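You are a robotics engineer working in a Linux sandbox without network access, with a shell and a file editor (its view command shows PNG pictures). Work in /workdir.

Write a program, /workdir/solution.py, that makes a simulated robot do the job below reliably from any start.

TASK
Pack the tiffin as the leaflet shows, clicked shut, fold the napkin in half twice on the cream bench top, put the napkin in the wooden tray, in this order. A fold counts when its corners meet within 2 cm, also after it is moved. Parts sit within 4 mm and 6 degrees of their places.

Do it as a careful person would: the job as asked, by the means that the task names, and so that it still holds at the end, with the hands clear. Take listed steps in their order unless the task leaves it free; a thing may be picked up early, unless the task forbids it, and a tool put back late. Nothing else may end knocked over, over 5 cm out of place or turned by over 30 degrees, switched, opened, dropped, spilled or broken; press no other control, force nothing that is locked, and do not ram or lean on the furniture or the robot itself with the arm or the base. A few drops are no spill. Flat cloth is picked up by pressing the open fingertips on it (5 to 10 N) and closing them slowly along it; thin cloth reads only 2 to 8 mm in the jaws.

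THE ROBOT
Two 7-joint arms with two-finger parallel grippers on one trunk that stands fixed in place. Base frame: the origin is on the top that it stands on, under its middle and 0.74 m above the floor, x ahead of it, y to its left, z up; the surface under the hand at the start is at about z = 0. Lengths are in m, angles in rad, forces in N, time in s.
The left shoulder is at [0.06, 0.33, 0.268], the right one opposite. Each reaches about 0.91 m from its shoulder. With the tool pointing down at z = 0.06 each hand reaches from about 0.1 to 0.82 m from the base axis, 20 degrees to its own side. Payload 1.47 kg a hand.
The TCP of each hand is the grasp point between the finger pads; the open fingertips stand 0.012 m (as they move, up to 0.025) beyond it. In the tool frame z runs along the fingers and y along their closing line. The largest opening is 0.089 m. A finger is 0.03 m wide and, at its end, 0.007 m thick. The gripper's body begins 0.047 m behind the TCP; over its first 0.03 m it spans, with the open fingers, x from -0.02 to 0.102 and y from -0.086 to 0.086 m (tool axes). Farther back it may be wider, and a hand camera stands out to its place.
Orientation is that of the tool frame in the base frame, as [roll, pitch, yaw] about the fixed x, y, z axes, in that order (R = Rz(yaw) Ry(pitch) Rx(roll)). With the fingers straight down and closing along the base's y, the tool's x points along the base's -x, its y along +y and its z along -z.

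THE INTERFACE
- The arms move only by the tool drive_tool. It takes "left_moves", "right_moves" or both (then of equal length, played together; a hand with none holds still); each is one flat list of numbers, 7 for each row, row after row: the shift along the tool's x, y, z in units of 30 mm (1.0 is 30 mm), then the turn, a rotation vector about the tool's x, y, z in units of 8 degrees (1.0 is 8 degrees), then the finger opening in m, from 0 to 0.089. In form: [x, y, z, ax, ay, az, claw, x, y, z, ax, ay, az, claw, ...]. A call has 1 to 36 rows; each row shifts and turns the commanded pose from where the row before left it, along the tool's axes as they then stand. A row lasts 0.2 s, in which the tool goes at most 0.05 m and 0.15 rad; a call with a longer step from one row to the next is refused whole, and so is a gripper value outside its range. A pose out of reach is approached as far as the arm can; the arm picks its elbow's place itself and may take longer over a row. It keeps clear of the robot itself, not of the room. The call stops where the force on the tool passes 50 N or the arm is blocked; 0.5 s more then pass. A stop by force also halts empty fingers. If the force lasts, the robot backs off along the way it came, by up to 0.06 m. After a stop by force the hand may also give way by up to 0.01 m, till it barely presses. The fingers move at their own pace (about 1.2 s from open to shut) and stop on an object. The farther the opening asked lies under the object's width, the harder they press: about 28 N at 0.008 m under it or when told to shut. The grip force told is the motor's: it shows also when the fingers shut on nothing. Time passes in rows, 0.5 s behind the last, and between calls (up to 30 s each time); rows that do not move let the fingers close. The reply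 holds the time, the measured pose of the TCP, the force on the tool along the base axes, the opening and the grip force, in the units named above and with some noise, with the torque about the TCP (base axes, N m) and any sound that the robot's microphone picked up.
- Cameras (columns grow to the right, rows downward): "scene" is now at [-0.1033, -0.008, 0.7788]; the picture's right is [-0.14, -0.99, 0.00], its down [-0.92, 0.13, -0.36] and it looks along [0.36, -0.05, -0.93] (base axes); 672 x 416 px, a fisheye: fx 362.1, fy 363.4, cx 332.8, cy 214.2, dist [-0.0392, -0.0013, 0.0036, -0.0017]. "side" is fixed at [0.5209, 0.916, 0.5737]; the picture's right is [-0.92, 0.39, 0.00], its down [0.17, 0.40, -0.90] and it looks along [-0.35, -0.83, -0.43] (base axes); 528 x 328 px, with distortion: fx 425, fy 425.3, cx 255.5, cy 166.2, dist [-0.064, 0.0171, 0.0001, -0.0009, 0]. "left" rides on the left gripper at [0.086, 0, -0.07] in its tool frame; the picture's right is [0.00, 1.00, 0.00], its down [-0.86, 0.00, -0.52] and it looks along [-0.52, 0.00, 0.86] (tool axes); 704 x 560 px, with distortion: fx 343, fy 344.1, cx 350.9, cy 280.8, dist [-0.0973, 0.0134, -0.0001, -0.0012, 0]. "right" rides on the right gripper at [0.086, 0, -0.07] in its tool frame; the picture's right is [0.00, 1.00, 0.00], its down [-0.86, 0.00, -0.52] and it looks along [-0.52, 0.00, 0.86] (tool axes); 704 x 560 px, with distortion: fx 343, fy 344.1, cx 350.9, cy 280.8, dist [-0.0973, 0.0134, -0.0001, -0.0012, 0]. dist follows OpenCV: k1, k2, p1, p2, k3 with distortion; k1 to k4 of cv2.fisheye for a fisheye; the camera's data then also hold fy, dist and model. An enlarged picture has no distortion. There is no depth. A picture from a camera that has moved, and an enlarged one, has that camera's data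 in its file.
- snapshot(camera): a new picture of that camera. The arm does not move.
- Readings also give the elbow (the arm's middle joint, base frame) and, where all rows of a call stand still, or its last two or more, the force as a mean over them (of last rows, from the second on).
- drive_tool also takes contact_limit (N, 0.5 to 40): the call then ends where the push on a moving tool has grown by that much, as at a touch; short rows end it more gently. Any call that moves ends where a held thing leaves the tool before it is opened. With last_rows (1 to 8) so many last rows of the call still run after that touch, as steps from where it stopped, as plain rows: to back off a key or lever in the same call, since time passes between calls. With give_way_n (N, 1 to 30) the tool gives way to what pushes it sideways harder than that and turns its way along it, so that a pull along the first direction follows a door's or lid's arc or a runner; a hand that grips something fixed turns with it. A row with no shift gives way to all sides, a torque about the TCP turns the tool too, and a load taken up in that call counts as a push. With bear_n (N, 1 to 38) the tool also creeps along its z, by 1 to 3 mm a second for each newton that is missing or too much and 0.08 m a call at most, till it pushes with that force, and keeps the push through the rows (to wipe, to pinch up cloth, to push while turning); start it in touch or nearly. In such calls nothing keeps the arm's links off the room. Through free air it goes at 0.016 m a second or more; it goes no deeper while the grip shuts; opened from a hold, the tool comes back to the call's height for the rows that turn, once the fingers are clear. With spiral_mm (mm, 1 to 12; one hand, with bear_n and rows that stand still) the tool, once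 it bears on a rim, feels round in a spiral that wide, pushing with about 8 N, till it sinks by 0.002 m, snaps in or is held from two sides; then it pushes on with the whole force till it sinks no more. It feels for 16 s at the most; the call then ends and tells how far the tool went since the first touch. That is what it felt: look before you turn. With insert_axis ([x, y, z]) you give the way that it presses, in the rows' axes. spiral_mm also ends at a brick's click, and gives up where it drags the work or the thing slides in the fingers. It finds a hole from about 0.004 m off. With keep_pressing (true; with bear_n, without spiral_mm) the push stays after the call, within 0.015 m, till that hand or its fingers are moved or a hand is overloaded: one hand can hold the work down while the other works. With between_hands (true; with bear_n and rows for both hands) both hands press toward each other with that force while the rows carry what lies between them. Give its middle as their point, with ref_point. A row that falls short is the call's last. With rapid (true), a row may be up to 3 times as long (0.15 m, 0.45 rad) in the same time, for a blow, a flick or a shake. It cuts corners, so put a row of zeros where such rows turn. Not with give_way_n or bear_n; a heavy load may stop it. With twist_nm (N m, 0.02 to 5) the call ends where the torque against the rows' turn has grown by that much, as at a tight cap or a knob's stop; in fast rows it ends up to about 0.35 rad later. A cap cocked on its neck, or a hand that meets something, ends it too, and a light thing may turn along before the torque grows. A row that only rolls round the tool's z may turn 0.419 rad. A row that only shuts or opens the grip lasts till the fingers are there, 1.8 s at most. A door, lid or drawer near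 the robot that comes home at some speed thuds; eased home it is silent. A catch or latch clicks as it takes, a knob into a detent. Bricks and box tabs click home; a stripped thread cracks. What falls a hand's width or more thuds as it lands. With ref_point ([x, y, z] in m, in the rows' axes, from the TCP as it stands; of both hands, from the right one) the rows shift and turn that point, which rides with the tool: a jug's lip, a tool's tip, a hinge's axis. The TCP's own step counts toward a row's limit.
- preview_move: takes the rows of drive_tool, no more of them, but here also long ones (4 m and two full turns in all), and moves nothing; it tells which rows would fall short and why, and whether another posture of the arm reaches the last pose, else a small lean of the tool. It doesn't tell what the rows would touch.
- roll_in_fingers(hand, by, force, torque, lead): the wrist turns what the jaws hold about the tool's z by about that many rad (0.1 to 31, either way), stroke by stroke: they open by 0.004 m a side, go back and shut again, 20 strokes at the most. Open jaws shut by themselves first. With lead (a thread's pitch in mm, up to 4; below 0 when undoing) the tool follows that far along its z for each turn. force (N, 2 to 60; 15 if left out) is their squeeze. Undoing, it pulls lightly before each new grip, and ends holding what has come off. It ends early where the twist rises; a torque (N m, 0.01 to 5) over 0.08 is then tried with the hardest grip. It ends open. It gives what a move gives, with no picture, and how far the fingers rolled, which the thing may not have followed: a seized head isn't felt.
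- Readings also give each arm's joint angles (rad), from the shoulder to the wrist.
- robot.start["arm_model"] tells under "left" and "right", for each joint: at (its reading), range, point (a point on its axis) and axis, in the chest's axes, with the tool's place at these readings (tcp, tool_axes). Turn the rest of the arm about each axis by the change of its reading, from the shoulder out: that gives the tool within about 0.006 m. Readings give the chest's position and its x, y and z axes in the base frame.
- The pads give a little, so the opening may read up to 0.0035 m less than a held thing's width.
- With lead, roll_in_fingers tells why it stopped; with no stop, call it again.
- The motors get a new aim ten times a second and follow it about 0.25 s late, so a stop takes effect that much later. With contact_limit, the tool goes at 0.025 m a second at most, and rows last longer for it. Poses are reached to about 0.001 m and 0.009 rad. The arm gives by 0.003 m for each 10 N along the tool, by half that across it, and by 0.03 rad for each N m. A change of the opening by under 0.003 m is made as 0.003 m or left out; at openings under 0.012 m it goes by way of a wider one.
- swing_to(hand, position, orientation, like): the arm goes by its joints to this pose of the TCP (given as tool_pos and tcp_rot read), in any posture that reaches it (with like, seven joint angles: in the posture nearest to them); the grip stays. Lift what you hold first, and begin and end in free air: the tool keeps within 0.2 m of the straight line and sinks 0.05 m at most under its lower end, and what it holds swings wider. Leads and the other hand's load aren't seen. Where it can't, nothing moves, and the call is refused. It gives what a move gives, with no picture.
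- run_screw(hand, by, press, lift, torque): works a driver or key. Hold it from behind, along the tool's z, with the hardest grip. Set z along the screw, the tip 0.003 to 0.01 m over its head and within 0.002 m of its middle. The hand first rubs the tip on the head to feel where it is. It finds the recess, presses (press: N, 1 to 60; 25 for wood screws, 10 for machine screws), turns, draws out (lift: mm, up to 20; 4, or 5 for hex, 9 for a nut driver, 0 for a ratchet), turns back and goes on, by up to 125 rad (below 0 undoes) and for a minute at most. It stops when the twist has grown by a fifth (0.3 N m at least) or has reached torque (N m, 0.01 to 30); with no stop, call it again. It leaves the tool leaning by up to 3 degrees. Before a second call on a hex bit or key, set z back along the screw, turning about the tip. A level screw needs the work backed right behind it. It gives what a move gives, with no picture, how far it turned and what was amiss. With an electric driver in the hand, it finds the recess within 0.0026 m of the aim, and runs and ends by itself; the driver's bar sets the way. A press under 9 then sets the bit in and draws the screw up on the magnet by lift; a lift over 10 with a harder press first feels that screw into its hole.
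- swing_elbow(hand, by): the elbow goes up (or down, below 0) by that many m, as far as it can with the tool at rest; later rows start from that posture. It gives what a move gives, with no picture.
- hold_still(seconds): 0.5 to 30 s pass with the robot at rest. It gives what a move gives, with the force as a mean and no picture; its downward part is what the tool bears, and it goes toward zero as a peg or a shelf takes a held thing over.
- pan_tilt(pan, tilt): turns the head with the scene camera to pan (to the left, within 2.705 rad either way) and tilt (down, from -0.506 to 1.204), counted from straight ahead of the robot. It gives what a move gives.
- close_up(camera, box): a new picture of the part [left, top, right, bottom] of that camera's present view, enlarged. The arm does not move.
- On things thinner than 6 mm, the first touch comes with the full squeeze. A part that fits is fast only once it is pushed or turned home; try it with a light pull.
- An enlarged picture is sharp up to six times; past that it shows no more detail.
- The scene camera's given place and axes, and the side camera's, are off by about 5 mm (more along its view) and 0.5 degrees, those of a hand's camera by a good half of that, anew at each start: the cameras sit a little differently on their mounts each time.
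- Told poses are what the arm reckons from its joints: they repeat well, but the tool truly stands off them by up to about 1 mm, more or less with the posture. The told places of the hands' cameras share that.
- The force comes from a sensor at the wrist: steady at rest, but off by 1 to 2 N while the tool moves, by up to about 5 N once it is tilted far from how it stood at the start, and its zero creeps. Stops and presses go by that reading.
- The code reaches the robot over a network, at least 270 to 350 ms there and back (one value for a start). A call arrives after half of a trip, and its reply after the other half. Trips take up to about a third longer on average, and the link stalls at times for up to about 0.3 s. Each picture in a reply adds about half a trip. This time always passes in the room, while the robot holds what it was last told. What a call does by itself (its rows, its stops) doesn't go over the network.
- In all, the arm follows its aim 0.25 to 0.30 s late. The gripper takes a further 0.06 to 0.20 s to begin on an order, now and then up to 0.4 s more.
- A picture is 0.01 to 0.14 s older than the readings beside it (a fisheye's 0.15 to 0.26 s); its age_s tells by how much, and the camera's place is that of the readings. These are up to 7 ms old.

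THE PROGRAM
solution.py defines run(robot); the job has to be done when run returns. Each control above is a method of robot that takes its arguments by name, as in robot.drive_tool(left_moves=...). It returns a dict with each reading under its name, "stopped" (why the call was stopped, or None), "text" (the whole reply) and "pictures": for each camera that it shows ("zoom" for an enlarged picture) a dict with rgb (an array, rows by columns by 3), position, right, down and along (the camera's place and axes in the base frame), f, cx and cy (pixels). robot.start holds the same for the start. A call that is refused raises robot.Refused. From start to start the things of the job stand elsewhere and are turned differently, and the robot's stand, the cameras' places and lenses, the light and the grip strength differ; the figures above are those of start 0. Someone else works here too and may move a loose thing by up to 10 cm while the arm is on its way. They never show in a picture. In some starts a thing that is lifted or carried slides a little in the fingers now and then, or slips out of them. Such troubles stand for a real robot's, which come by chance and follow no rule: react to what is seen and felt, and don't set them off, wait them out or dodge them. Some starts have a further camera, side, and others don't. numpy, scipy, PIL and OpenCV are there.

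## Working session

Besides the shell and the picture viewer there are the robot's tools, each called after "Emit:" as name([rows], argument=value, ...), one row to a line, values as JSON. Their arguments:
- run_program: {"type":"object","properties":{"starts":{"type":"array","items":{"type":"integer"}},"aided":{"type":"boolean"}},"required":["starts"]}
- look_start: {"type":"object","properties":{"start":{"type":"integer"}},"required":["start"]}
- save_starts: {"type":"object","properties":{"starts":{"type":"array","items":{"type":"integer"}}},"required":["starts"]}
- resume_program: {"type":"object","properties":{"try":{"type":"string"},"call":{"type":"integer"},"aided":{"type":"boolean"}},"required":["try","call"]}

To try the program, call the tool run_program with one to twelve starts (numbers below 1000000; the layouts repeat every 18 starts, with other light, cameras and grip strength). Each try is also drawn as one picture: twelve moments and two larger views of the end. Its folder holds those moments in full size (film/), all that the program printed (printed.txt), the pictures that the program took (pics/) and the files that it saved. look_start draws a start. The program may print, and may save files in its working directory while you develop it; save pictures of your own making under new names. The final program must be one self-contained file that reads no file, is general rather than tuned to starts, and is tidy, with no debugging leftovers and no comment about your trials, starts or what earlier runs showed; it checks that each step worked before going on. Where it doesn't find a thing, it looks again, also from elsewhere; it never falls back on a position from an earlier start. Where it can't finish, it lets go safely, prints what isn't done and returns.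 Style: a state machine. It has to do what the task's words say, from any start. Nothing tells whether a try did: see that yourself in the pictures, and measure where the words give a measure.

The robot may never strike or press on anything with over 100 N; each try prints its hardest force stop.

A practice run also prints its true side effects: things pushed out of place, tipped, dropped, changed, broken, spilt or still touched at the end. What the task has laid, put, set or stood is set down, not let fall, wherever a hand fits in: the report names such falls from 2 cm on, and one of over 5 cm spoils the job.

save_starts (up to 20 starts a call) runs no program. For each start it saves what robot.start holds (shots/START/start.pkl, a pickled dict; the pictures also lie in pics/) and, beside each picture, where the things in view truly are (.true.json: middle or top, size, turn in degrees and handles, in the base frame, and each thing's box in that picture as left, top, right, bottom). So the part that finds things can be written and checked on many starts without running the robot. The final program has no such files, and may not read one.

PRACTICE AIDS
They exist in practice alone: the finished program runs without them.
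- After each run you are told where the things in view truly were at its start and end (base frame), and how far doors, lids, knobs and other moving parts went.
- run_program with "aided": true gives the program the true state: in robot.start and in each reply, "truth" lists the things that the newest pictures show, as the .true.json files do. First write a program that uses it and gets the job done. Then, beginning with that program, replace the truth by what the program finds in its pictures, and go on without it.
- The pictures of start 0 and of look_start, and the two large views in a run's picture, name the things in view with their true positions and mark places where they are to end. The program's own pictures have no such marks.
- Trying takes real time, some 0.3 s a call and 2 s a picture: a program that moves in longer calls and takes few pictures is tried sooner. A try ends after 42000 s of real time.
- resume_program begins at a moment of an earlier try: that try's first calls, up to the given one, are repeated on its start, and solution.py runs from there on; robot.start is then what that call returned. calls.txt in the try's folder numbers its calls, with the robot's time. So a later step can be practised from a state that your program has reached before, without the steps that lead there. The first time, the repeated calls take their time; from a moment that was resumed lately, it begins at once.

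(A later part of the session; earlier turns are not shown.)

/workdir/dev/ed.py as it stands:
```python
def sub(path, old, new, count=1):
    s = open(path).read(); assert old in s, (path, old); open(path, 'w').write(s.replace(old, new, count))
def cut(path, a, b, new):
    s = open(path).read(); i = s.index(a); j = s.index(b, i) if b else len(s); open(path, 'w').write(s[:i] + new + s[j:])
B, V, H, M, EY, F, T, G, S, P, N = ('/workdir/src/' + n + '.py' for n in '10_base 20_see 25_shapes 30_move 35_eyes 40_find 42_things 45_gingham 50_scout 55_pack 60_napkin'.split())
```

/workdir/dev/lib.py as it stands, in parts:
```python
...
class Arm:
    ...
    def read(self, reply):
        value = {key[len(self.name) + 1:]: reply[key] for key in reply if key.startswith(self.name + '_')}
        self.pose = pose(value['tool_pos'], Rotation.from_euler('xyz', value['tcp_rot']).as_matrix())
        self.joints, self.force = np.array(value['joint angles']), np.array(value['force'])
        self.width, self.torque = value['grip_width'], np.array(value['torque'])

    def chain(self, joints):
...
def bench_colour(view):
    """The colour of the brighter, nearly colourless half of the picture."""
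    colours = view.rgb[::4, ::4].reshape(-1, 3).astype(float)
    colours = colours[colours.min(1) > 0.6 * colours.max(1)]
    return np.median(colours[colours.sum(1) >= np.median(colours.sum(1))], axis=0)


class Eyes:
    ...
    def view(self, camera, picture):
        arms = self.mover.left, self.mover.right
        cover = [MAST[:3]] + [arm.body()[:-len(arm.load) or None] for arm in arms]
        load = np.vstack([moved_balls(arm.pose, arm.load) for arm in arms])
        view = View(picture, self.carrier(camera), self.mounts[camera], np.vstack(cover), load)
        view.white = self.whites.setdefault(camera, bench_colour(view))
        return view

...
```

```bash
cd /workdir; cat src/60_napkin.py
```

```text
# ------------------------------------------------------ folding the napkin
# Both hands lift the cloth by a line across it and trail it down onto the bench: near a hem to spread
# it, and in the middle to fold it. A hem's frame lies in its middle, with x across the cloth. A pin is
# the place between the fingertips, with x out toward the hem. Ways are rows of (across, height, roll).

CORNERS = upright((0, -SIDE / 2), 0), upright((0, SIDE / 2), -np.pi / 2)
MIDLINE = upright((SIDE / 4, 0), np.pi / 2)    # of the napkin folded once, from its hem
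SIDES = (-1, -1), (1, 1), (1, -1)    # where the hands' cameras may be
HALF, NIP, SPREAD_DEPTH, FOLD_DEPTH = 0.128, 0.032, 0.048, 0.15
STRIP_HALF, STRIP_NIP = 0.054, 0.062
SPLAYS = np.array([(0.2, 0.2), (0.1, 0.3), (0.3, 0.1), (0, 0.4), (0.4, 0), (0.3, 0.3)])
TIP_DEPTH, TIP_NIP = 0.028, 0.042
HANG = -0.06, 0.3
SPREAD = [HANG, (-0.06, 0.26), (0.215, 0.05)]
FIRST_FOLD = [(-0.02, 0.2), (0.02, 0.15), (-0.125, 0.03), (-0.148, 0.008)]
END_PINCH = -0.0815
FOLD_OVER = [(END_PINCH, 0.015), (END_PINCH + 0.014, 0.04), (-0.025, 0.057), (0.02, 0.057)]
LANDING, TOWARD_HEM = [(0.058, 0.04), (0.0815, 0.012)], 0.005
STROKES, STROKE_ROLL, DRAW_BACK = (0.0415, 0.08), 1 * DEG, 0.06
ALL_ROUND = np.arange(0, 360, 30) * DEG
INTO_TRAY = [((0, -0.025, 0.055), 20 * DEG), ((0.035, 0.02, 0.045), 36 * DEG), ((0.064, 0.06, 0.03), 42 * DEG)]


def pin_on(hem, across, height=0.0, roll=0.0, aside=0.0):
    return hem @ upright(vector(across, aside, height), np.pi) @ turn(Y, roll)


def hem_at(corner, index):
    """The hem that has this as its first or second corner."""
    return raised(corner.pose, -corner.pose[2, 3]) @ inverse(CORNERS[index])


def pin_at(corner, index, depth):
    """Where to pinch the edge that runs off a hem's first or second corner."""
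    return pin_on(hem_at(corner, index), depth, aside=(2 * index - 1) * HALF)


def jaws(pin, side, width=0.0, height=0.0, roll=0.0, lag=0.0):
    """The tool pose with the fingertips along the pin's x; with a lag of 1 the inner one is on the pin."""
    frame = raised(pin, height) @ turn(Y, roll) @ shift(vector(lag * width / 2, 0))
    return by_tips(frame @ pointing(side * np.pi / 2), width)


def eased(arm, pin):
    """The pin leaning toward a far shoulder and away from the other arm's column; level on the bench."""
    point = place_of(pin)
    inward, off = (arm.shoulder - point) * [1, 1, 0], (point - arm.shoulder * [1, -1, 0]) * [1, 1, 0]
    lean = (unit(inward) * np.clip(3 * (norm(inward) - 0.45), 0, 0.6)[..., None]
            + unit(off) * np.clip(3 * (0.24 - norm(off)), 0, 0.25)[..., None])
    return shift(point) @ spin(np.cross(Z, lean) * np.clip(point[..., 2:] / 0.05 - 0.3, 0, 1)) @ turn_of(pin)


def strip_holds(line, along, splays):
    """Each hand's pin and side on the strip: close together and leaning apart, with the cameras outward."""
    return [(pin_on(line, along, aside=end * STRIP_HALF) @ turn(X, end * splay), -end) for end, splay in zip((-1, 1), splays)]


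def over_strip(line, sense, points, splays, width=0.0, lag=0, roll=0.0):
    """Both arms' ways along the points, which count from the strip's middle in the sense of the fold."""
    poses = [[jaws(*hold, width, height, sense * roll, sense * lag) for hold in strip_holds(line, sense * along, splays)]
             for along, height in points]
    return [list(way) for way in zip(*poses)]


def chained(*ways):
    return [sum(some, []) for some in zip(*ways)]


def fold_over(line, sense, splays):
    """Both arms' ways through the whole second fold."""
    return chained(over_strip(line, sense, [(END_PINCH, 0.2), (END_PINCH, 0)], splays, STRIP_NIP, 1),
                   over_strip(line, sense, [LANDING[-1], (LANDING[-1][0], 0.05)], splays))


class Folder:
    """Spreads the napkin, folds it and carries it."""

    def __init__(self, mover, eyes):
        self.mover, self.eyes, self.room = mover, eyes, mover.room
        self.middle = self.site = self.sides = self.half = None
        self.hem = self.tops = self.sense = self.splays = self.quarter = None

    # Looking

    def look_down(self, point, radius, distance, height=0.002):
        arm = self.mover.left if point[1] > 0.08 else self.mover.right
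        return Gingham(self.eyes.look_at(arm, point * [1, 1, 0], radius, distance), point, radius, height)

    def inspect(self):
        """Looks for the napkin till it lies in the middle of a picture. Gives that."""
        stations = [blend(self.room.tray, self.room.board, share)[:3, 3] for share in (0.35, 0.7, 0, 1)]
        for _ in range(7):
            if self.middle is None and stations:
                self.middle = stations.pop(0)
            if self.middle is not None:
                gingham, old = self.look_down(self.middle, 0.27, 0.42), self.middle
                cloth = gingham.cloth()
                self.middle = cloth.mean(0) if len(cloth) > 3000 else None
                if self.middle is not None and norm(self.middle - old) < 0.07:
                    return gingham
        raise Setback('the napkin is not to be seen')

    def sight(self, arm, corner, origin):
        """The corner once more, by the stripes of a square that the hand's camera has below it."""
        middle = apply(corner.pose, (*np.add(origin, 0.03), 0))
        seen = Gingham(self.eyes.close_up(arm.name, middle, 0.06), middle, 0.08).face(corner.pose, corner.hems, origin)
        self.note('sight', round(float(seen.score), 2), mm(apply(inverse(corner.pose) @ seen.pose, (*origin, 0))[:2] - origin))
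        if seen.score < 0.25:
            raise Setback('the napkin no longer lies as it did')
        return seen

    def flat_pair(self, gingham):
        """The two corners of a hem, if the napkin lies flat from there to beyond its middle."""
        for pair in gingham.pairs():
            span = place_of(pair[1].pose - pair[0].pose)
            if abs(norm(span) - SIDE + 0.01) < 0.025:
                scores = [gingham.face(corner.pose, corner.hems, origin).score for corner, origin in zip(pair, MIDWAY)]
                self.note('pair', mm(norm(span)), round(heading(span) / DEG), np.round([c.score for c in pair] + scores, 2))
                if min(scores) > 0.45:
                    return pair
        return None

    def check_strip(self):
        """Sees that the halves lie on each other, and at which end the lower one stands out."""
        gingham = self.look_down(apply(self.hem, SIDE / 4 * X), 0.2, 0.41, 0.003)
        box, size = gingham.box(self.hem)
        self.tops = [gingham.face(box @ shift(-SIDE / 4 * X) @ frame, top.hems) for frame, top in zip(CORNERS, self.tops)]
        first, second = (place_of(top.pose) * [1, 1, 0] for top in self.tops)
        self.hem = upright((first + second) / 2, heading(second - first) - np.pi / 2)
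        across, along = np.array([gingham.overhang(self.tops[0]), gingham.overhang(self.tops[1])[::-1]]).T
        width = size[0] - max(across.max(), 0)
        self.note('strip', mm(size), mm(norm(second - first)), 'across', mm(across), 'along', mm(along), np.round([top.score for top in self.tops], 2))
        if (min(top.score for top in self.tops) < 0.4 or abs(norm(second - first) - SIDE) > 0.012
                or max(*across, *along) > 0.016 or abs(width - SIDE / 2) > 0.012):
            raise Setback('the corners of the first fold do not meet')
        self.sense = -1 if along[1] > along[0] + 0.004 else 1

    def check_quarter(self, height):
        """Sees that all four corners lie together. Gives the points that the napkin covers."""
        gingham = self.look_down(place_of(self.quarter), 0.15, 0.33, height + 0.004)
        box, size = gingham.box(self.quarter)
        index = int(self.sense > 0)
        top = gingham.face(box @ inverse(self.quarter_of(MIDLINE)) @ CORNERS[index], self.tops[index].opposite().hems)
        beyond = gingham.overhang(top)[::2 * index - 1]
        x, y, _ = local(box, gingham.cloth())
        crease = np.sort(np.r_[x[abs(y) < 0.025], [0] * 8])[-8]
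        self.quarter = upright(place_of(box) * [1, 1, 0], yaw_of(box)) @ shift((crease - SIDE / 4) * X)
        self.note('quarter', mm(size), 'beyond', mm(beyond), 'top', mm(size - np.maximum(beyond, 0)), round(float(top.score), 2))
        if top.score < 0.2 or beyond.max() > 0.016 or abs(size - np.maximum(beyond, 0) - SIDE / 2).max() > 0.014:
            raise Setback('the corners of the second fold do not meet')
        return gingham.cloth()

    # Planning

    def over_site(self, site, sides, points, half=HALF):
        """Both arms' ways along the points, so far to either side of the site's middle."""
        splay = np.maximum(HALF - half, 0) / 0.15
        return [[jaws(eased(arm, pin_on(site, *point, aside=end * half) @ turn(X, end * splay)), side)
                 for point in points] for arm, end, side in zip(self.mover.arms, (-1, 1), sides)]

    def over_pins(self, pins, sides, heights):
        return [[jaws(eased(arm, raised(pin, height)), side, NIP) for height in heights]
                for arm, pin, side in zip(self.mover.arms, pins, sides)]

    def roomy_sites(self, outline, yaws, count):
        """Places on the bench at which this outline has room, and how much."""
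        x, y, yaw = choices(np.arange(0.14, 0.48, 0.015), self.room.tray[1, 3] + np.arange(0.1, 0.7, 0.015), yaws)
        sites = np.random.default_rng(0).permutation(upright(vector(x, y), yaw))
        sites = sites[self.room.free_top(apply(sites, outline.mean(0))) > 0.075]
        room = np.minimum(self.room.free_top(apply(sites, outline)).min(1), 0.02)
        best = np.argsort(-room, kind='stable')[:count]
        return sites[best], room[best]

    def best_site(self, sides, points):
        """Where to lay the napkin along these points so that the next fold can follow, and the merit of that."""
        length = -SIDE / 2 if points is FIRST_FOLD else SIDE - SPREAD_DEPTH
        outline = np.vstack([rectangle(length / 2 * X, half, SIDE / 2, 12)[:, :3] for half in (abs(length) / 2 + 0.012, 0.03)])
        sites, room = self.roomy_sites(outline, np.arange(-160, -30, 10) * DEG, 700)
        after = [(-SIDE / 2, 0.1)] if points is FIRST_FOLD else [(SIDE / 2, 0.008), (SIDE / 2, 0.1)]
        gaps = self.mover.plan_both(self.over_site(sites, sides, [HANG, *points, *after, HANG]), NIP)[0]
        if points is FIRST_FOLD:
            lines = sites @ turn(Z, np.pi) @ MIDLINE
            gaps = np.minimum(gaps, np.max([self.mover.plan_both(fold_over(lines, 1, splays), STRIP_NIP)[0] for splays in SPLAYS], axis=0))
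        merits = np.where((gaps > 0) & (room > 0), np.minimum(gaps, 0.02) + room + 0.02 - 0.005 * abs(yaw_of(sites) + np.pi / 2) - 0.01 * abs(apply(sites, length / 2 * X)[:, 1]), -1)
        return sites[merits.argmax()], merits.max()

    def quarter_of(self, line):
        """The frame of the napkin folded over at this line, with x toward the thick crease."""
        return line @ upright(self.sense * SIDE / 4 * X, np.pi * (self.sense > 0))

    def reach_for(self, pins, merits, points, ignore=()):
        """Brings both hands over the best of these pairs of pins. Gives its number, or None if none will do."""
        mover, plans = self.mover, []
        for sides in SIDES:
            site, merit = self.best_site(sides, points)
            gaps = mover.plan_both(self.over_pins(pins, sides, [0]), NIP + 0.006, ignore)[0]
            some = np.argsort(np.where(gaps > 0, -merits - np.minimum(gaps, 0.02), np.inf))[:300]
            ways = chained(self.over_site(site, sides, [HANG]), self.over_pins(pins[:, some], sides, (0.2, 0, 0.2)),
                           self.over_site(site, sides, points[:1], np.minimum(apart(*pins[:, some]) / 2, HALF)),
                           self.over_site(site, sides, points))
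            gaps, postures = mover.plan_both(ways, NIP, ignore)
            plans += [(merit + merits[i] + 3 * min(gap, 0.012), i, site, sides, posture)
                      for i, gap, posture in zip(some, gaps, postures) if gap > 0.002 and merit > 0]
        if not plans:
            return None
        _, best, self.site, self.sides, postures = max(plans, key=lambda plan: plan[0])
        self.note('site', mm(self.site[:2, 3]), round(yaw_of(self.site) / DEG), self.sides)
        self.take_up(self.over_site(self.site, self.sides, [HANG]), postures, NIP)
        self.both(self.over_pins(pins[:, best], self.sides, [0.2, 0.12]))
        return best

    # Moving

    def take_up(self, ways, postures, width):
        """Brings both arms to where their ways begin."""
        mover = self.mover
        mover.rest(mover.left)
        mover.rows({arm: [(arm.aim, width)] * 2 for arm in mover.arms})
        for i in (1, 0):
            mover.travel(mover.arms[i], ways[i][0], postures[i])

    def follow(self, ways, **options):
        """Goes along the ways, also after cloth has slid out of the fingers: the rest of it is still laid down."""
        for _ in range(4):
            with suppress(Slipped):
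                return self.mover.drive(ways, **options)
            self.note('slid', [arm.width for arm in ways])
            arm, way = next(iter(ways.items()))
            nearest = min(apart(np.array(way), arm.pose).argmin() + 1, len(way) - 1)
            ways = {arm: way[nearest:] for arm, way in ways.items()}
        raise Setback('the napkin keeps slipping')

    def both(self, ways, **options):
        return self.follow(dict(zip(self.mover.arms, ways)), **options)

    def pinch(self, holds, width, roll=0.0, lag=0.0):
        """Bears on the cloth at each hand's pin and side, and closes the fingers along it."""
        def closing(arm):
            start = min(arm.width, width)
            widths = [start, start, *np.linspace(start, min(start, 0.012), int(width / 0.004)), 0, 0, 0]
            return [(shift(lag * (some - start) / 2 * holds[arm][0][:3, 0]) @ arm.aim, some) for some in widths]

        mover = self.mover
        mover.drive({arm: [jaws(*hold, width, height, roll, lag) for height in (0.03, 0.007)]
                     for arm, hold in holds.items()}, step=0.018)
        mover.rows({arm: [(arm.aim, width)] * 8 for arm in holds}, bear_n=8, keep_pressing=True)
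        for _ in range(3):
            with suppress(Slipped):
                mover.rows({arm: closing(arm) for arm in holds}, bear_n=8)
                break
            self.note('left', [arm.width for arm in holds])
        self.follow({arm: [jaws(*hold, 0, 0.008)] * 3 for arm, hold in holds.items()})
        self.note('w', [arm.width for arm in holds])
        if min(arm.width for arm in holds) < 0.001:
            raise Setback('the fingers closed on no cloth')

    def release(self, arms):
        """Lets the crease drop out of the fingers."""
        self.mover.rows({arm: [(arm.aim, width) for width in (0.012, 0.016, 0.016, 0.016)] for arm in arms})
        self.follow({arm: [backed(arm.aim, 0.035)] for arm in arms}, step=0.008)
        with suppress(FellShort):
            self.follow({arm: [raised(arm.aim, 0.08)] for arm in arms})

    def move_along(self, points, **options):
        return self.both(self.over_site(self.site, self.sides, points, self.half), **options)

    def trail(self, pins, points):
        """Pinches the napkin, draws it taut at the first point and lays it down along the others."""
        arms = self.mover.arms
        self.pinch(dict(zip(arms, zip(pins, self.sides))), NIP)
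        self.both(self.over_pins(pins, self.sides, [0.2]), step=0.03)
        self.half = min(apart(*pins) / 2, HALF - 0.005)
        self.move_along(points[:1], step=0.03)
        self.half = HALF + 0.015
        taut = self.move_along(points[:1], step=0.001, contact_limit=2.5)
        span = norm(np.subtract(*(apply(arm.pose, finger_length(0) * Z) for arm in arms)))
        self.half = min(span / 2 - 0.002, HALF + 0.003)
        self.note('hang', taut, round(span / 2, 4))
        self.move_along(points, step=0.015)
        across, *manner = points[-1]
        across += 0.012 * np.sign(across)
        ways = self.over_site(self.site, self.sides, [(across, *manner)], self.half)
        self.mover.rows({arm: [(arm.aim, 0.012), *[(way[0], NIP)] * 4] for arm, way in zip(arms, ways)})
        self.move_along([(across, 0.1, *manner[1:]), HANG])
        self.middle = apply(self.site, across / 2 * X)

    def let_down(self):
        """Lowers the hands that still hold cloth, and opens them."""
        holding = [arm for arm in self.mover.arms if arm.opening == 0 and not len(arm.load)]
        for height in (0.03, 0.06, 0.12, 0.2):
            ways = {arm: [raised(arm.aim, min(height - arm.aim[2, 3] + finger_length(0), 0))] for arm in holding}
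            if ways and all(self.mover.plan(arm, [arm.aim, *way], 0, posture=arm.joints)[0][0] > 0 for arm, way in ways.items()):
                self.follow(ways, step=0.02)
                break
        for arm in holding:
            self.mover.grip(arm, NIP)

    # The steps

    def draw_clear(self, gingham):
        """Slides the crumpled napkin off whatever it touches. Tells whether there was need to."""
        rim, corners, middle = gingham.rim(0.002), gingham.corners, gingham.cloth().mean(0) * [1, 1, 0]
        yaws, distances = choices(np.arange(0, 360, 20) * DEG, (0, 0.025, 0.04, 0.055))
        steps = shift(towards(yaws) * distances[:, None])
        room = self.room.free_top(apply(steps, rim)).min(1)
        self.note('room', mm(room[0]), mm(max(room)), len(gingham.pairs()))
        if room[0] > 0.012:
            return False
        start = upright(middle, heading(place_of(corners[0].pose) - middle) if corners else 0) @ shift(0.022 * X)
        self.slide(start, steps @ start, np.minimum(room, 0.035) - 0.1 * distances, 0.085, np.array([90, -90, 70, -70, 110, -110]) * DEG)
        return True

    def by_edges(self, pair, depth, points, origins):
        """Lifts the napkin so far behind two corners and lays it down. Tells whether the hands had room for it."""
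        span = place_of(pair[1].pose - pair[0].pose)
        order = 1 if abs(wrap(heading(span) + 0.3)) < np.pi / 2 else -1
        *leans, inset = choices((0, 0.2, 0.4), (0, 0.2, 0.4), (0, 0.012))
        manners = [shift(vector(0, end * inset)) @ turn(X, end * lean) @ turn(Z, np.pi * (order < 0)) for end, lean in zip((-1, 1), leans)]
        pins = np.array([pin_at(corner, i, depth) @ manners[i] for i, corner in enumerate(pair)])[::order]
        best = self.reach_for(pins, -0.03 * sum(leans) - 0.5 * inset, points)
        if best is None:
            return False
        self.note('lean', leans[0][best], leans[1][best], inset[best])
        self.tops = [self.sight(*some) for some in zip(self.mover.arms[::order], pair, origins)]
        self.trail([pin_at(corner, i, depth) @ manners[i][best] for i, corner in enumerate(self.tops)][::order], points)
        self.tops = [top.opposite() if order > 0 else top for top in self.tops]
        return True

    def spread(self, gingham):
        """Hangs the napkin from two points at its edge, a little below two corners if it can, and lays it out."""
        for pair in gingham.pairs():
            if self.by_edges(pair, SPREAD_DEPTH, SPREAD, [(0.016, 0.016)] * 2):
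                return
        self.note('rough')
        dice, points, corners = np.random.default_rng(len(gingham.cloth())), gingham.rim(0.02), gingham.corners
        points = points[self.room.free_top(points, ['tray']) > 0.02]
        if not len(points):
            raise Setback('no edge of the napkin lies free')
        ends = dice.choice(points, (2, 150000))
        across = ends[1] - ends[0]
        keep = (norm(across) > 0.11) & (norm(across) < 0.32) & (abs(wrap(heading(across) + 0.5)) < 2)
        ends, across = ends[:, keep], across[keep]
        twists, leans = dice.uniform([[[-0.7]], [[-0.15]]], [[[0.7]], [[0.45]]], (2, 2, len(across)))
        pins = upright(ends, heading(across) + np.pi / 2 + twists) @ turn(X, leans * [[-1], [1]])
        deep = gingham.at(apply(pins, (SPREAD_DEPTH - 0.012) * X), gingham.mask().astype(np.float32))
        merits = np.minimum(norm(across), 0.25) + (0.02 * deep - 0.01 * twists ** 2 - 0.06 * leans ** 2).sum(0)
        for i, some in enumerate(pins):
            ideals = [pin_at(corner, i, SPREAD_DEPTH) for corner in corners]
            misses = [np.hypot(2 * apart(some, ideal), 0.1 * wrap(yaw_of(some) - yaw_of(ideal))) for ideal in ideals]
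            merits -= np.min([np.full_like(merits, 0.2), *misses], axis=0)
        keep = np.argsort(-merits)[:2500]
        best = self.reach_for(pins[:, keep], merits[keep], SPREAD) if len(keep) else None
        if best is None:
            raise Setback('the hands find no room to take the napkin')
        self.trail(pins[:, keep[best]], SPREAD)

    def first_fold(self, pair):
        """Lifts the napkin by the middles of two edges and lays it down. Tells whether the hands had room for it."""
        if not self.by_edges(pair, FOLD_DEPTH, FIRST_FOLD, MIDWAY):
            return False
        self.hem = self.site @ turn(Z, np.pi)
        return True

    def line_by(self, arm, index):
        """The strip's middle line, by the stripes at one of its ends as this hand sees them."""
        corner = Corner(self.hem @ CORNERS[index], self.tops[index].hems, 1)
        origin = (0.088 if arm is self.mover.left else 0.001), 0.001
        return hem_at(self.sight(arm, corner, origin[::1 - 2 * index]), index) @ MIDLINE

    def second_fold(self):
        """Pinches both layers at the end where the lower one stands out, and lays that end on the other."""
        mover, line, sense = self.mover, self.hem @ MIDLINE, self.sense
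        gaps, postures = mover.plan_both(fold_over(line, sense, SPLAYS.T), STRIP_NIP)
        best = best_of(gaps, np.minimum(gaps, 0.008) - 0.02 * SPLAYS.max(1), 'there is no room for the second fold')
        splays = self.splays = SPLAYS[best]
        self.note('site', sense, splays, mm(gaps))
        self.take_up(fold_over(line, sense, splays), postures[best], STRIP_NIP)
        self.both(over_strip(line, sense, [(END_PINCH, 0.08)], splays, STRIP_NIP, 1))
        holds = {arm: strip_holds(self.line_by(arm, int(sense < 0)), sense * END_PINCH, splays)[i] for i, arm in enumerate(mover.arms)}
        self.pinch(holds, STRIP_NIP, lag=sense)
        self.both(over_strip(line, sense, FOLD_OVER, splays), step=0.01)
        line = self.line_by(mover.right, int(sense > 0))
        self.both(over_strip(line @ shift(TOWARD_HEM * Y), sense, LANDING, splays), step=0.01)
        mover.rows({arm: [(arm.aim, width) for width in (0.012, 0.02, 0.03, 0.04, 0.04)] for arm in mover.arms})
        self.both([[raised(arm.aim, 0.03)] for arm in mover.arms], step=0.01)
        self.quarter = self.quarter_of(line @ shift(-sense * DRAW_BACK * X))
        self.middle = place_of(self.quarter)
        self.note('laid')
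        self.stroke(line, STROKES[0], DRAW_BACK)
        self.stroke(line, STROKES[1] - DRAW_BACK, 0)
        self.both([[raised(arm.aim, 0.07)] for arm in mover.arms])

    def stroke(self, line, along, back):
        """Draws the napkin back and holds it with one finger of each hand, while the other smooths out the hem."""
        mover, over = self.mover, partial(over_strip, line, self.sense, splays=self.splays, lag=-1, roll=STROKE_ROLL)
        stages = [(along - some, 0) for some in np.arange(0, back + 0.001, 0.006)]
        stages += [(along - back, width) for width in (0, 0.012, *np.linspace(0.012, OPEN, 20), OPEN)]
        ways = chained(*[over([(at, 0)], width=width) for at, width in stages])
        mover.rows({arm: [(arm.aim, 0)] * 2 for arm in mover.arms})
        self.both(over([(along, 0.035), (along, 0.009)]), step=0.015)
        mover.rows({arm: [(arm.aim, 0)] * 8 for arm in mover.arms}, bear_n=4, keep_pressing=True)
        mover.rows({arm: [(shift(place_of(goal - way[0])) @ arm.aim, width) for goal, (_, width) in zip(way, stages)]
                    for arm, way in zip(mover.arms, ways)}, bear_n=4, keep_pressing=True)
        self.both([[raised(arm.aim, 0.03)] for arm in mover.arms], step=0.015)
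        self.note('stroked')

    def slide(self, start, goals, merits, width, yaws):
        """Presses on the napkin and slides it to the best of these places, turning it where there is most room."""
        mover, stops = self.mover, np.linspace(place_of(start), place_of(goals), 6)
        pivots = stops[self.room.free_top(stops).argmax(0), range(len(goals))]
        which, yaws = choices(range(len(goals)), yaws)
        swing = wrap(yaw_of(goals[which]) - yaw_of(start))
        frames = [raised(start, 0.1), start, *(upright(pivots[which], yaw_of(start) + share * swing) for share in (0, 0.5, 1)), goals[which]]
        way = [by_tips(raised(frame, 0.003) @ pointing(yaws), width) for frame in (*frames, raised(frames[-1], 0.1))]
        choice = mover.choose([way], width, merits[which], favour=0)
        if not choice:
            raise Setback('there is no way to slide the napkin')
        arm, best, posture = choice
        above, down, *onward, _ = (frames[best] for frames in way)
        self.note('slide', arm.name, mm(place_of(goals[which[best]] - start)), round(wrap(yaw_of(goals[which[best]]) - yaw_of(start)) / DEG))
        mover.rest(mover.other(arm))
        mover.grip(arm, width)
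        mover.travel(arm, above, posture)
        mover.go(arm, raised(down, 0.03), raised(down, 0.008), step=0.018)
        mover.rows({arm: [(arm.aim, width)] * 10}, bear_n=4, keep_pressing=True)
        self.middle = place_of(goals[which[best]])
        mover.go(arm, *(raised(goal, arm.aim[2, 3] - goal[2, 3]) for goal in onward), step=0.012, bear_n=4, keep_pressing=True)
        mover.lift(arm, 0.1)
        return which[best]

    def tip_of(self, quarter):
        """The frame of the folded napkin's closed corner, with x pointing out of it."""
        return quarter @ upright((SIDE / 4, self.sense * SIDE / 4), self.sense * np.pi / 4)

    def to_tray(self, quarter, tray, depth, side, lean, splay):
        """The pin at the closed corner, and the hand's way from there over the rim to the tray's far corner."""
        pin = self.tip_of(quarter) @ shift(-depth * X) @ turn(X, splay)
        way = [jaws(pin, side, TIP_NIP, height, lag=1) for height in (0.1, 0)]
        way += [jaws(shift(out * pin[..., :3, 0]) @ pin, side, 0, height, lean * out / 0.1)
                for out, height in ((0, 0.008), (0.04, 0.045), (0.1, 0.055))]
        way += [jaws(tray @ upright(np.multiply(point, (1, self.sense, 1)), self.sense * yaw) @ turn(X, splay), side, roll=lean)
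                for point, yaw in INTO_TRAY]
        return pin, way + [backed(way[-1], 0.035)]

    def face_tray(self):
        """Slides the folded napkin beside the tray, with its closed corner toward it. Gives the tray, as seen from there."""
        sides, distances, asides, yaws = choices(np.arange(4) * np.pi / 2, (0.148, 0.165), (-0.045, -0.02, 0.005, 0.03), (10, -5))
        trays = self.room.tray @ turn(Z, sides)
        goals = trays @ upright(vector(-distances, self.sense * asides), self.sense * yaws * DEG) @ inverse(self.tip_of(np.eye(4)))
        outline = rectangle(0 * Z, SIDE / 4, SIDE / 4, 12)[:, :3]
        room = np.minimum(self.room.free_top(apply(goals, outline)).min(1), 0.015)
        start = raised(self.quarter, -self.quarter[2, 3])
        merits = 3 * room - 0.1 * distances - 0.1 * asides + 0.0002 * yaws - 0.05 * apart(goals, start)
        best = self.slide(start, goals, merits, 0.05, ALL_ROUND)
        self.quarter = goals[best]
        return trays[best]

    def stow(self, tray, depth):
        """Sweeps the closed corner, where all layers meet, into the fingers and trails the napkin into the tray."""
        mover = self.mover
        sides, leans, splays = choices((1, -1), (0.3, 0.15, 0, -0.2), (0, 0.1, -0.1, 0.2, -0.2, 0.3, -0.3))
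        pins, way = self.to_tray(self.quarter, tray, depth, sides, leans, splays)
        choice = mover.choose([way], TIP_NIP, 0.05 * leans - 0.4 * abs(splays), favour=0)
        if not choice:
            raise Setback('there is no way to the tray')
        arm, best, posture = choice
        self.note('stow', arm.name, sides[best], leans[best], splays[best])
        mover.rest(mover.other(arm))
        mover.grip(arm, TIP_NIP)
        mover.travel(arm, way[0][best], posture)
        self.pinch({arm: (pins[best], sides[best])}, TIP_NIP, 2 * DEG, 1)
        self.note('mid')
        self.middle, self.quarter = place_of(tray), tray
        self.follow({arm: [some[best] for some in way[3:-1]]}, step=0.012)
        self.note('end')
        self.release([arm])

    def centre(self, tray):
        """Slides the napkin to the middle of the tray that it lies in."""
        tray = tray @ turn(Z, np.round(yaw_of(inverse(tray) @ self.quarter) / (np.pi / 2)) * np.pi / 2)
        self.slide(raised(self.quarter, TRAY_FLOOR - self.quarter[2, 3]), tray[None] @ shift(TRAY_FLOOR * Z), 0 * X[:1], 0.05, ALL_ROUND)
        self.quarter = tray
```

```bash
cd /workdir; cat runs/126_start69/printed.txt | cut -c1-220; cat src/45_gingham.py; awk '/STATE first_fold/{f=1} f' runs/126_start69/log.txt | cut -c1-150 | head -30
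```

```text
numpy/_core/fromnumeric.py:3860: RuntimeWarning: Mean of empty slice.
  return _methods._mean(a, axis=axis, dtype=dtype,
numpy/_core/_methods.py:144: RuntimeWarning: invalid value encountered in scalar divide
  ret = ret.dtype.type(ret / rcount)
numpy/_core/_methods.py:136: RuntimeWarning: invalid value encountered in divide
  ret = um.true_divide(
Done.


# ------------------------------------------------------- seeing the napkin

SIDE = 0.30
PERIOD, STRIPE = 0.0311, 0.0105
FIRST_STRIPE = {'red': 0.0, 'white': 0.0202}
HEMS = list(product(FIRST_STRIPE, repeat=2))
MIDWAY = (0.115, 0.001), (0.001, 0.115)    # squares halfway along the edges that run off a hem's two corners


def disc(size):
    return cv2.getStructuringElement(cv2.MORPH_ELLIPSE, (size, size))


def stripes_in(image, white):
    """1 on narrow bands that are redder than what lies around them, else 0, whatever the shade."""
    red, green, blue = np.moveaxis(np.log(cv2.GaussianBlur(image, (0, 0), 0.7) / white + 0.08), -1, 0)
    redness = np.maximum(red - green - np.maximum(green - blue, 0), -0.05).astype(np.float32)
    ground = cv2.morphologyEx(cv2.GaussianBlur(redness, (0, 0), 1.5), cv2.MORPH_OPEN, disc(19))
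    return np.clip((redness - cv2.blur(np.minimum(ground, 0.06), (9, 9)) - 0.045) / 0.06, 0, 1)


def on_stripe(distance, hem):
    return abs((distance - FIRST_STRIPE[hem] + PERIOD / 2) % PERIOD - PERIOD / 2) < STRIPE / 2


def corner_pattern(x, y, hems, size=0.062, margin=0.034, outside=0.25):
    """The napkin's corner, lying in the quarter of positive x and y: stripes 1, white and bench below 0."""
    near = (x < size) & (y < size) & (x > -margin) & (y > -margin)
    cloth = np.where(on_stripe(x, hems[0]) | on_stripe(y, hems[1]), 1.0, -1.0)
    return near * np.where((x > 0) & (y > 0), cloth, -outside)


@dataclass
class Corner:
    """A corner of the napkin: its hems run along the pose's x and y; hems tells the colour of each."""
    pose: np.ndarray
    hems: tuple
    score: float

    def opposite(self):
        """The corner across the napkin from this one."""
        hems = tuple('red' if hem == 'white' else 'white' for hem in self.hems)
        return Corner(self.pose @ upright((SIDE, SIDE), np.pi), hems, 0)

    def precedes(self, other):
        """Whether the other one can be the next corner along this one's y."""
        x, y, _ = local(self.pose, place_of(other.pose))
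        askew = wrap(yaw_of(other.pose) - yaw_of(self.pose) + np.pi / 2)
        return (self.hems[0] == other.hems[1] and self.hems[1] != other.hems[0]
                and y > 0.1 and np.hypot(x, y) < SIDE + 0.015 and abs(askew) < 1.6)


class Gingham:
    """The napkin's stripes as seen from above."""

    def __init__(self, view, centre, reach, height=0.002):
        self.grid = level_grid(centre - reach, centre + reach, height, 0.0015)
        image, seen = view.flattened(self.grid)
        self.values, self.seen = (stripes_in(image, view.white) * seen).astype(np.float32), seen.astype(np.float32)

    def at(self, points, image=None):
        image = self.values if image is None else image
        return sample(image, (points[..., :2] - self.grid[0, 0, :2]) / 0.0015)

    def mask(self):
        stripes = cv2.morphologyEx((self.values > 0.5).astype(np.uint8), cv2.MORPH_OPEN, np.ones((2, 2)))
        filled = cv2.morphologyEx(stripes, cv2.MORPH_CLOSE, disc(21))
        _, labels, stats, _ = cv2.connectedComponentsWithStats(filled)
        return labels == 1 + stats[1:, cv2.CC_STAT_AREA].argmax() if len(stats) > 1 else filled > 0

    def cloth(self):
        """The points that the napkin covers."""
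        return self.grid[self.mask()]

    def rim(self, depth):
        """Points all round the napkin, so far inside its outline."""
        inner = cv2.distanceTransform(self.mask().astype(np.uint8), cv2.DIST_L2, 5) * 0.0015 > depth
        pixels = np.vstack(cv2.findContours(inner.astype(np.uint8), cv2.RETR_EXTERNAL, cv2.CHAIN_APPROX_NONE)[0])
        return self.grid[pixels[::6, 0, 1], pixels[::6, 0, 0]] * [1, 1, 0]

    def box(self, frame):
        """The smallest rectangle around the napkin, turned about like this frame: its pose and its size."""
        cloth = self.cloth()
        if len(cloth) < 3000:
            raise Setback('the napkin is not to be seen')
        frames = frame @ turn(Z, np.arange(-30, 30.1, 0.5) * DEG)
        ends = np.quantile(apply(inverse(frames), cloth[::3])[..., :2], (0.002, 0.998), axis=1)
        best = (ends[1] - ends[0]).prod(1).argmin()
        middle = apply(frames[best], vector(*ends[:, best].mean(0)))
        return upright((*middle[:2], cloth[0, 2]), yaw_of(frames[best])), ends[1, best] - ends[0, best]

    def slide(self, frame, own, weights, reach, swing):
        """The pose near this one at which the weighted points gather the most, and that sum."""
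        shifts = level_grid((-reach, -reach), (reach * 1.01, reach * 1.01), 0, reach / 3).reshape(-1, 1, 3)
        frames = frame @ turn(Z, np.linspace(-swing, swing, 7))
        scores = self.at(apply(frames, own)[:, None] + shifts) @ weights
        turned, shifted = np.unravel_index(scores.argmax(), scores.shape)
        return shift(shifts[shifted, 0]) @ frames[turned], scores.max()

    def settle(self, frame, hems):
        """The corner that fits best near this pose. Its score is 1 for a flat corner on a bare top."""
        own = level_grid((-0.034, -0.034), (0.062, 0.062), 0, 0.0013).reshape(-1, 3)
        weights, seen = corner_pattern(own[:, 0], own[:, 1], hems), self.at(apply(frame, own), self.seen) > 0.5
        parts = [seen & part for part in (weights == 1, weights == -1, (own[:, :2] < -0.003).any(1))]
        weights = sum(factor * part / max(part.sum(), 600) for factor, part in zip((1, -1, -2), parts))
        frame, score = self.slide(frame, own, weights, 0.003, 4 * DEG)
        return Corner(frame, hems, score)

    def face(self, frame, hems, origin=(0.001, 0.001), reach=0.014):
        """The top layer's corner near this pose, by a square of its stripes alone; scored by the least flat patch."""
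        own = level_grid(origin, np.add(origin, 0.055), 0, 0.0013).reshape(-1, 3)
        signs = corner_pattern(own[:, 0], own[:, 1], hems, size=1)
        own = own - own.mean(0)
        frame = frame @ shift(np.add(origin, 0.0275))
        for reach, swing in ((reach, 12 * DEG), (0.004, 3 * DEG), (0.0015, 1 * DEG)):
            frame = self.slide(frame, own, signs - signs.mean(), reach, swing)[0]
        values, patches = self.at(apply(frame, own)), (own[:, :2] > 0) @ [1, 2]
        score = min(values[(patches == i) & (signs > 0)].mean() - values[(patches == i) & (signs < 0)].mean()
                    for i in range(4))
        return Corner(frame @ shift(-np.add(origin, 0.0275)), hems, score)

    def overhang(self, corner):
        """How far the lower layers stand out beyond the two hems of this corner."""
        x, y, _ = local(corner.pose, self.cloth())
        return np.array([-np.sort(np.r_[one[abs(other - 0.025) < 0.04], [0.05] * 8])[7] for one, other in ((x, y), (y, x))])

    def pairs(self):
        """The corners that can be the two ends of a hem."""
        return [(first, second) for first, second in product(self.corners, repeat=2) if first.precedes(second)]

    @cached_property
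    def corners(self):
        """The corners that lie flat and free, the clearest first."""
        found = [self.settle(frame, hems) for hems in HEMS
                 for _, frame in find_pattern(self.values, self.grid, partial(corner_pattern, hems=hems), 0.088,
                                              np.arange(0, 360, 6) * DEG, count=5)]
        kept = []
        for corner in sorted(found, key=lambda corner: -corner.score):
            if corner.score > 0.65 and all(apart(corner.pose, other.pose) > 0.05 for other in kept):
                kept.append(corner)
        return kept
708 STATE first_fold call 373
719 room -5 40 0
719 slide right [-52, 19, 0] 0
737 STATE first_fold call 383
739 site [290, 224] -90 (-1, -1)
761 lean 0.0 0.2 0.0
761 sight 0.86 [1, 0]
761 sight 0.78 [-2, -2]
783 w [0.0024, 0.0024]
799 hang True 0.1337
810 STATE first_fold call 402
822 pair 294 0 [0.83 0.87 0.84 0.89]
822 site [305, -46] -90 (1, 1)
869 lean 0.0 0.0 0.0
869 sight 0.87 [-1, 0]
869 sight 0.88 [0, 2]
891 w [0.0024, 0.0024]
899 hang True 0.1329
910 STATE check_first_fold call 427
919 strip [152, 306] 303 across [-1, -1] along [5, -2] [0.79 0.91] true [[7,-158,1],[3,145,1],[-3,152,1],[3,-151,4]]
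919 STATE second_fold call 432
919 site 1 [0.2 0.2] [9, 12, 12, 6, 13, 18]
933 sight 0.66 [-1, -5]
933 sight 0.79 [2, -3]
946 w [0.0035, 0.0032]
949 sight 0.87 [-5, 1]
957 laid
972 stroked
986 stroked
988 STATE check_second_fold call 458
```

```bash
cd /workdir; PYTHONPATH=dev python3 - <<'EOF'
from ed import *
sub(EY, """        view.white = self.whites.setdefault(camera, bench_colour(view))
""", """        if camera not in self.whites:
            self.whites[camera] = bench_colour(view)
        view.white = self.whites[camera]
""")
sub(M, """        self.width, self.torque = value['grip_width'], np.array(value['torque'])
""", """        self.width = value['grip_width']
""")
EOF
grep -n "torque" src/*.py dev/x_common.py dev/x_job.py; cat dev/build.sh dev/names.py; awk 'length>120 && !/self\.note\(/ && !/self\.last/ {print FILENAME":"FNR": "$0}' src/*.py; python3 -c "import pyflakes" ; python3 -c "import pycodestyle"; which ruff flake8 black
```

```text
#!/bin/bash
cd /workdir; cat src/*.py > dev/lib.py; cat dev/lib.py "$@" > solution.py; python3 -m py_compile solution.py
python3 dev/names.py | head -6
# undefined globals, unknown self.attributes and unused definitions of solution.py
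import ast, builtins, dis, re, sys, types
src = open('/workdir/solution.py').read(); G = {'__name__': 'solution'}; exec(compile(src, 'solution.py', 'exec'), G)
def walk(code):
    for i in dis.get_instructions(code):
        if i.opname == 'LOAD_GLOBAL' and i.argval not in G and not hasattr(builtins, i.argval): print('UNDEFINED', i.argval, 'in', code.co_name)
    for c in code.co_consts:
        if isinstance(c, types.CodeType): walk(c)
walk(compile(src, 'solution.py', 'exec'))
tree = ast.parse(src); known = {n.name for n in ast.walk(tree) if isinstance(n, ast.FunctionDef)} | {n.attr for n in ast.walk(tree) if isinstance(n, ast.Attribute) and isinstance(n.ctx, ast.Store)} | {n.id for n in ast.walk(tree) if isinstance(n, ast.Name) and isinstance(n.ctx, ast.Store)}
owners = {'self', 'mover', 'folder', 'packer', 'scout', 'eyes', 'room', 'arm', 'job', 'gingham'}
for n in ast.walk(tree):
    if isinstance(n, ast.Attribute) and n.attr not in known and not n.attr.startswith('__') and (getattr(n.value, 'id', None) in owners or getattr(n.value, 'attr', None) in owners): print('UNKNOWN', n.attr, 'line', n.lineno)
if sys.argv[1:]:
    names = {n.name for n in ast.walk(tree) if isinstance(n, (ast.FunctionDef, ast.ClassDef))} | {n.id for s in tree.body if isinstance(s, ast.Assign) for n in ast.walk(s) if isinstance(n, ast.Name) and isinstance(n.ctx, ast.Store)}
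    print('unused:', sorted(n for n in names if len(re.findall(r'\b' + n + r'\b', src)) < 2 and not n.startswith('__')))
src/25_shapes.py:68:     return np.vstack(found + [circle(0.045, 0.007 * Z), circle(0.0405, 0.007 * Z), circle(0.0194, SALT_RING + 0.011 * Z)])
src/30_move.py:373:             step = (arm.force * GIVE + place_of(start) - place_of(arm.pose)) * [1, 1, 0] + more * (SPRAWL * inward - GIVE * Z)
src/30_move.py:411:         """The postures that split a swing through these into pieces that keep near their lines; None if it isn't clear."""
src/30_move.py:412:         legs = [np.linspace(first, last, int(abs(last - first).max() / 0.07) + 3) for first, last in zip(postures, postures[1:])]
src/42_things.py:66:         middles = distinct([middle for view in views for middle in find_circles(view, low, high, rim, [self.radius], 7)])
src/45_gingham.py:127:         return np.array([-np.sort(np.r_[one[abs(other - 0.025) < 0.04], [0.05] * 8])[7] for one, other in ((x, y), (y, x))])
src/50_scout.py:198:         sighting, merit = best_fit([view], [Sighting(slot_shape, self.carrier, STANDING[:5] + (1e-5,))], 0.003, step=0.0005)
src/50_scout.py:223:         frame = self.match(part, [self.picture_of(arm, part, home)], [home], 0.008, STANDING if part is HANDLE else part.loose)
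src/50_scout.py:228:         if not felt or astray > {'handle': 0.006, 'pickle pot': 0.007}.get(part.name, 0.004) or frame[2, 2] < np.cos(6 * DEG):
src/55_pack.py:258:                 mover.rows({arm: [(arm.aim, arm.opening)] * 5}, bear_n=5, insert_axis=(-arm.aim[2, :3]).tolist(), **search)
src/60_napkin.py:57:     return [(pin_on(line, along, aside=end * STRIP_HALF) @ turn(X, end * splay), -end) for end, splay in zip((-1, 1), splays)]
src/60_napkin.py:62:     poses = [[jaws(*hold, width, height, sense * roll, sense * lag) for hold in strip_holds(line, sense * along, splays)]
src/60_napkin.py:129:         self.tops = [gingham.face(box @ shift(-SIDE / 4 * X) @ frame, top.hems) for frame, top in zip(CORNERS, self.tops)]
src/60_napkin.py:179:         outline = np.vstack([rectangle(length / 2 * X, half, SIDE / 2, 12)[:, :3] for half in (abs(length) / 2 + 0.012, 0.03)])
src/60_napkin.py:185:             gaps = np.minimum(gaps, np.max([self.mover.plan_both(fold_over(lines, 1, splays), STRIP_NIP)[0] for splays in SPLAYS], axis=0))
src/60_napkin.py:186:         merits = np.where((gaps > 0) & (room > 0), np.minimum(gaps, 0.02) + room + 0.02 - 0.005 * abs(yaw_of(sites) + np.pi / 2) - 0.01 * abs(apply(sites, length / 2 * X)[:, 1]), -1)
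src/60_napkin.py:294:             if ways and all(self.mover.plan(arm, [arm.aim, *way], 0, posture=arm.joints)[0][0] > 0 for arm, way in ways.items()):
src/60_napkin.py:312:         self.slide(start, steps @ start, np.minimum(room, 0.035) - 0.1 * distances, 0.085, np.array([90, -90, 70, -70, 110, -110]) * DEG)
src/60_napkin.py:320:         manners = [shift(vector(0, end * inset)) @ turn(X, end * lean) @ turn(Z, np.pi * (order < 0)) for end, lean in zip((-1, 1), leans)]
src/60_napkin.py:381:         holds = {arm: strip_holds(self.line_by(arm, int(sense < 0)), sense * END_PINCH, splays)[i] for i, arm in enumerate(mover.arms)}
src/60_napkin.py:415:         frames = [raised(start, 0.1), start, *(upright(pivots[which], yaw_of(start) + share * swing) for share in (0, 0.5, 1)), goals[which]]
src/60_napkin.py:429:         mover.go(arm, *(raised(goal, arm.aim[2, 3] - goal[2, 3]) for goal in onward), step=0.012, bear_n=4, keep_pressing=True)
src/60_napkin.py:443:         way += [jaws(tray @ upright(np.multiply(point, (1, self.sense, 1)), self.sense * yaw) @ turn(X, splay), side, roll=lean)
src/60_napkin.py:448:         """Slides the folded napkin beside the tray, with its closed corner toward it. Gives the tray, as seen from there."""
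src/60_napkin.py:449:         sides, distances, asides, yaws = choices(np.arange(4) * np.pi / 2, (0.148, 0.165), (-0.045, -0.02, 0.005, 0.03), (10, -5))
src/60_napkin.py:451:         goals = trays @ upright(vector(-distances, self.sense * asides), self.sense * yaws * DEG) @ inverse(self.tip_of(np.eye(4)))
src/60_napkin.py:483:         self.slide(raised(self.quarter, TRAY_FLOOR - self.quarter[2, 3]), tray[None] @ shift(TRAY_FLOOR * Z), 0 * X[:1], 0.05, ALL_ROUND)Traceback (most recent call last):
  File "<string>", line 1, in <module>
    import pyflakes
ModuleNotFoundError: No module named 'pyflakes'
Traceback (most recent call last):
  File "<string>", line 1, in <module>
    import pycodestyle
ModuleNotFoundError: No module named 'pycodestyle'
which: no ruff in (/usr/local/sbin:/usr/local/bin:/usr/sbin:/usr/bin:/sbin:/bin)
which: no flake8 in (/usr/local/sbin:/usr/local/bin:/usr/sbin:/usr/bin:/sbin:/bin)
which: no black in (/usr/local/sbin:/usr/local/bin:/usr/sbin:/usr/bin:/sbin:/bin)
```

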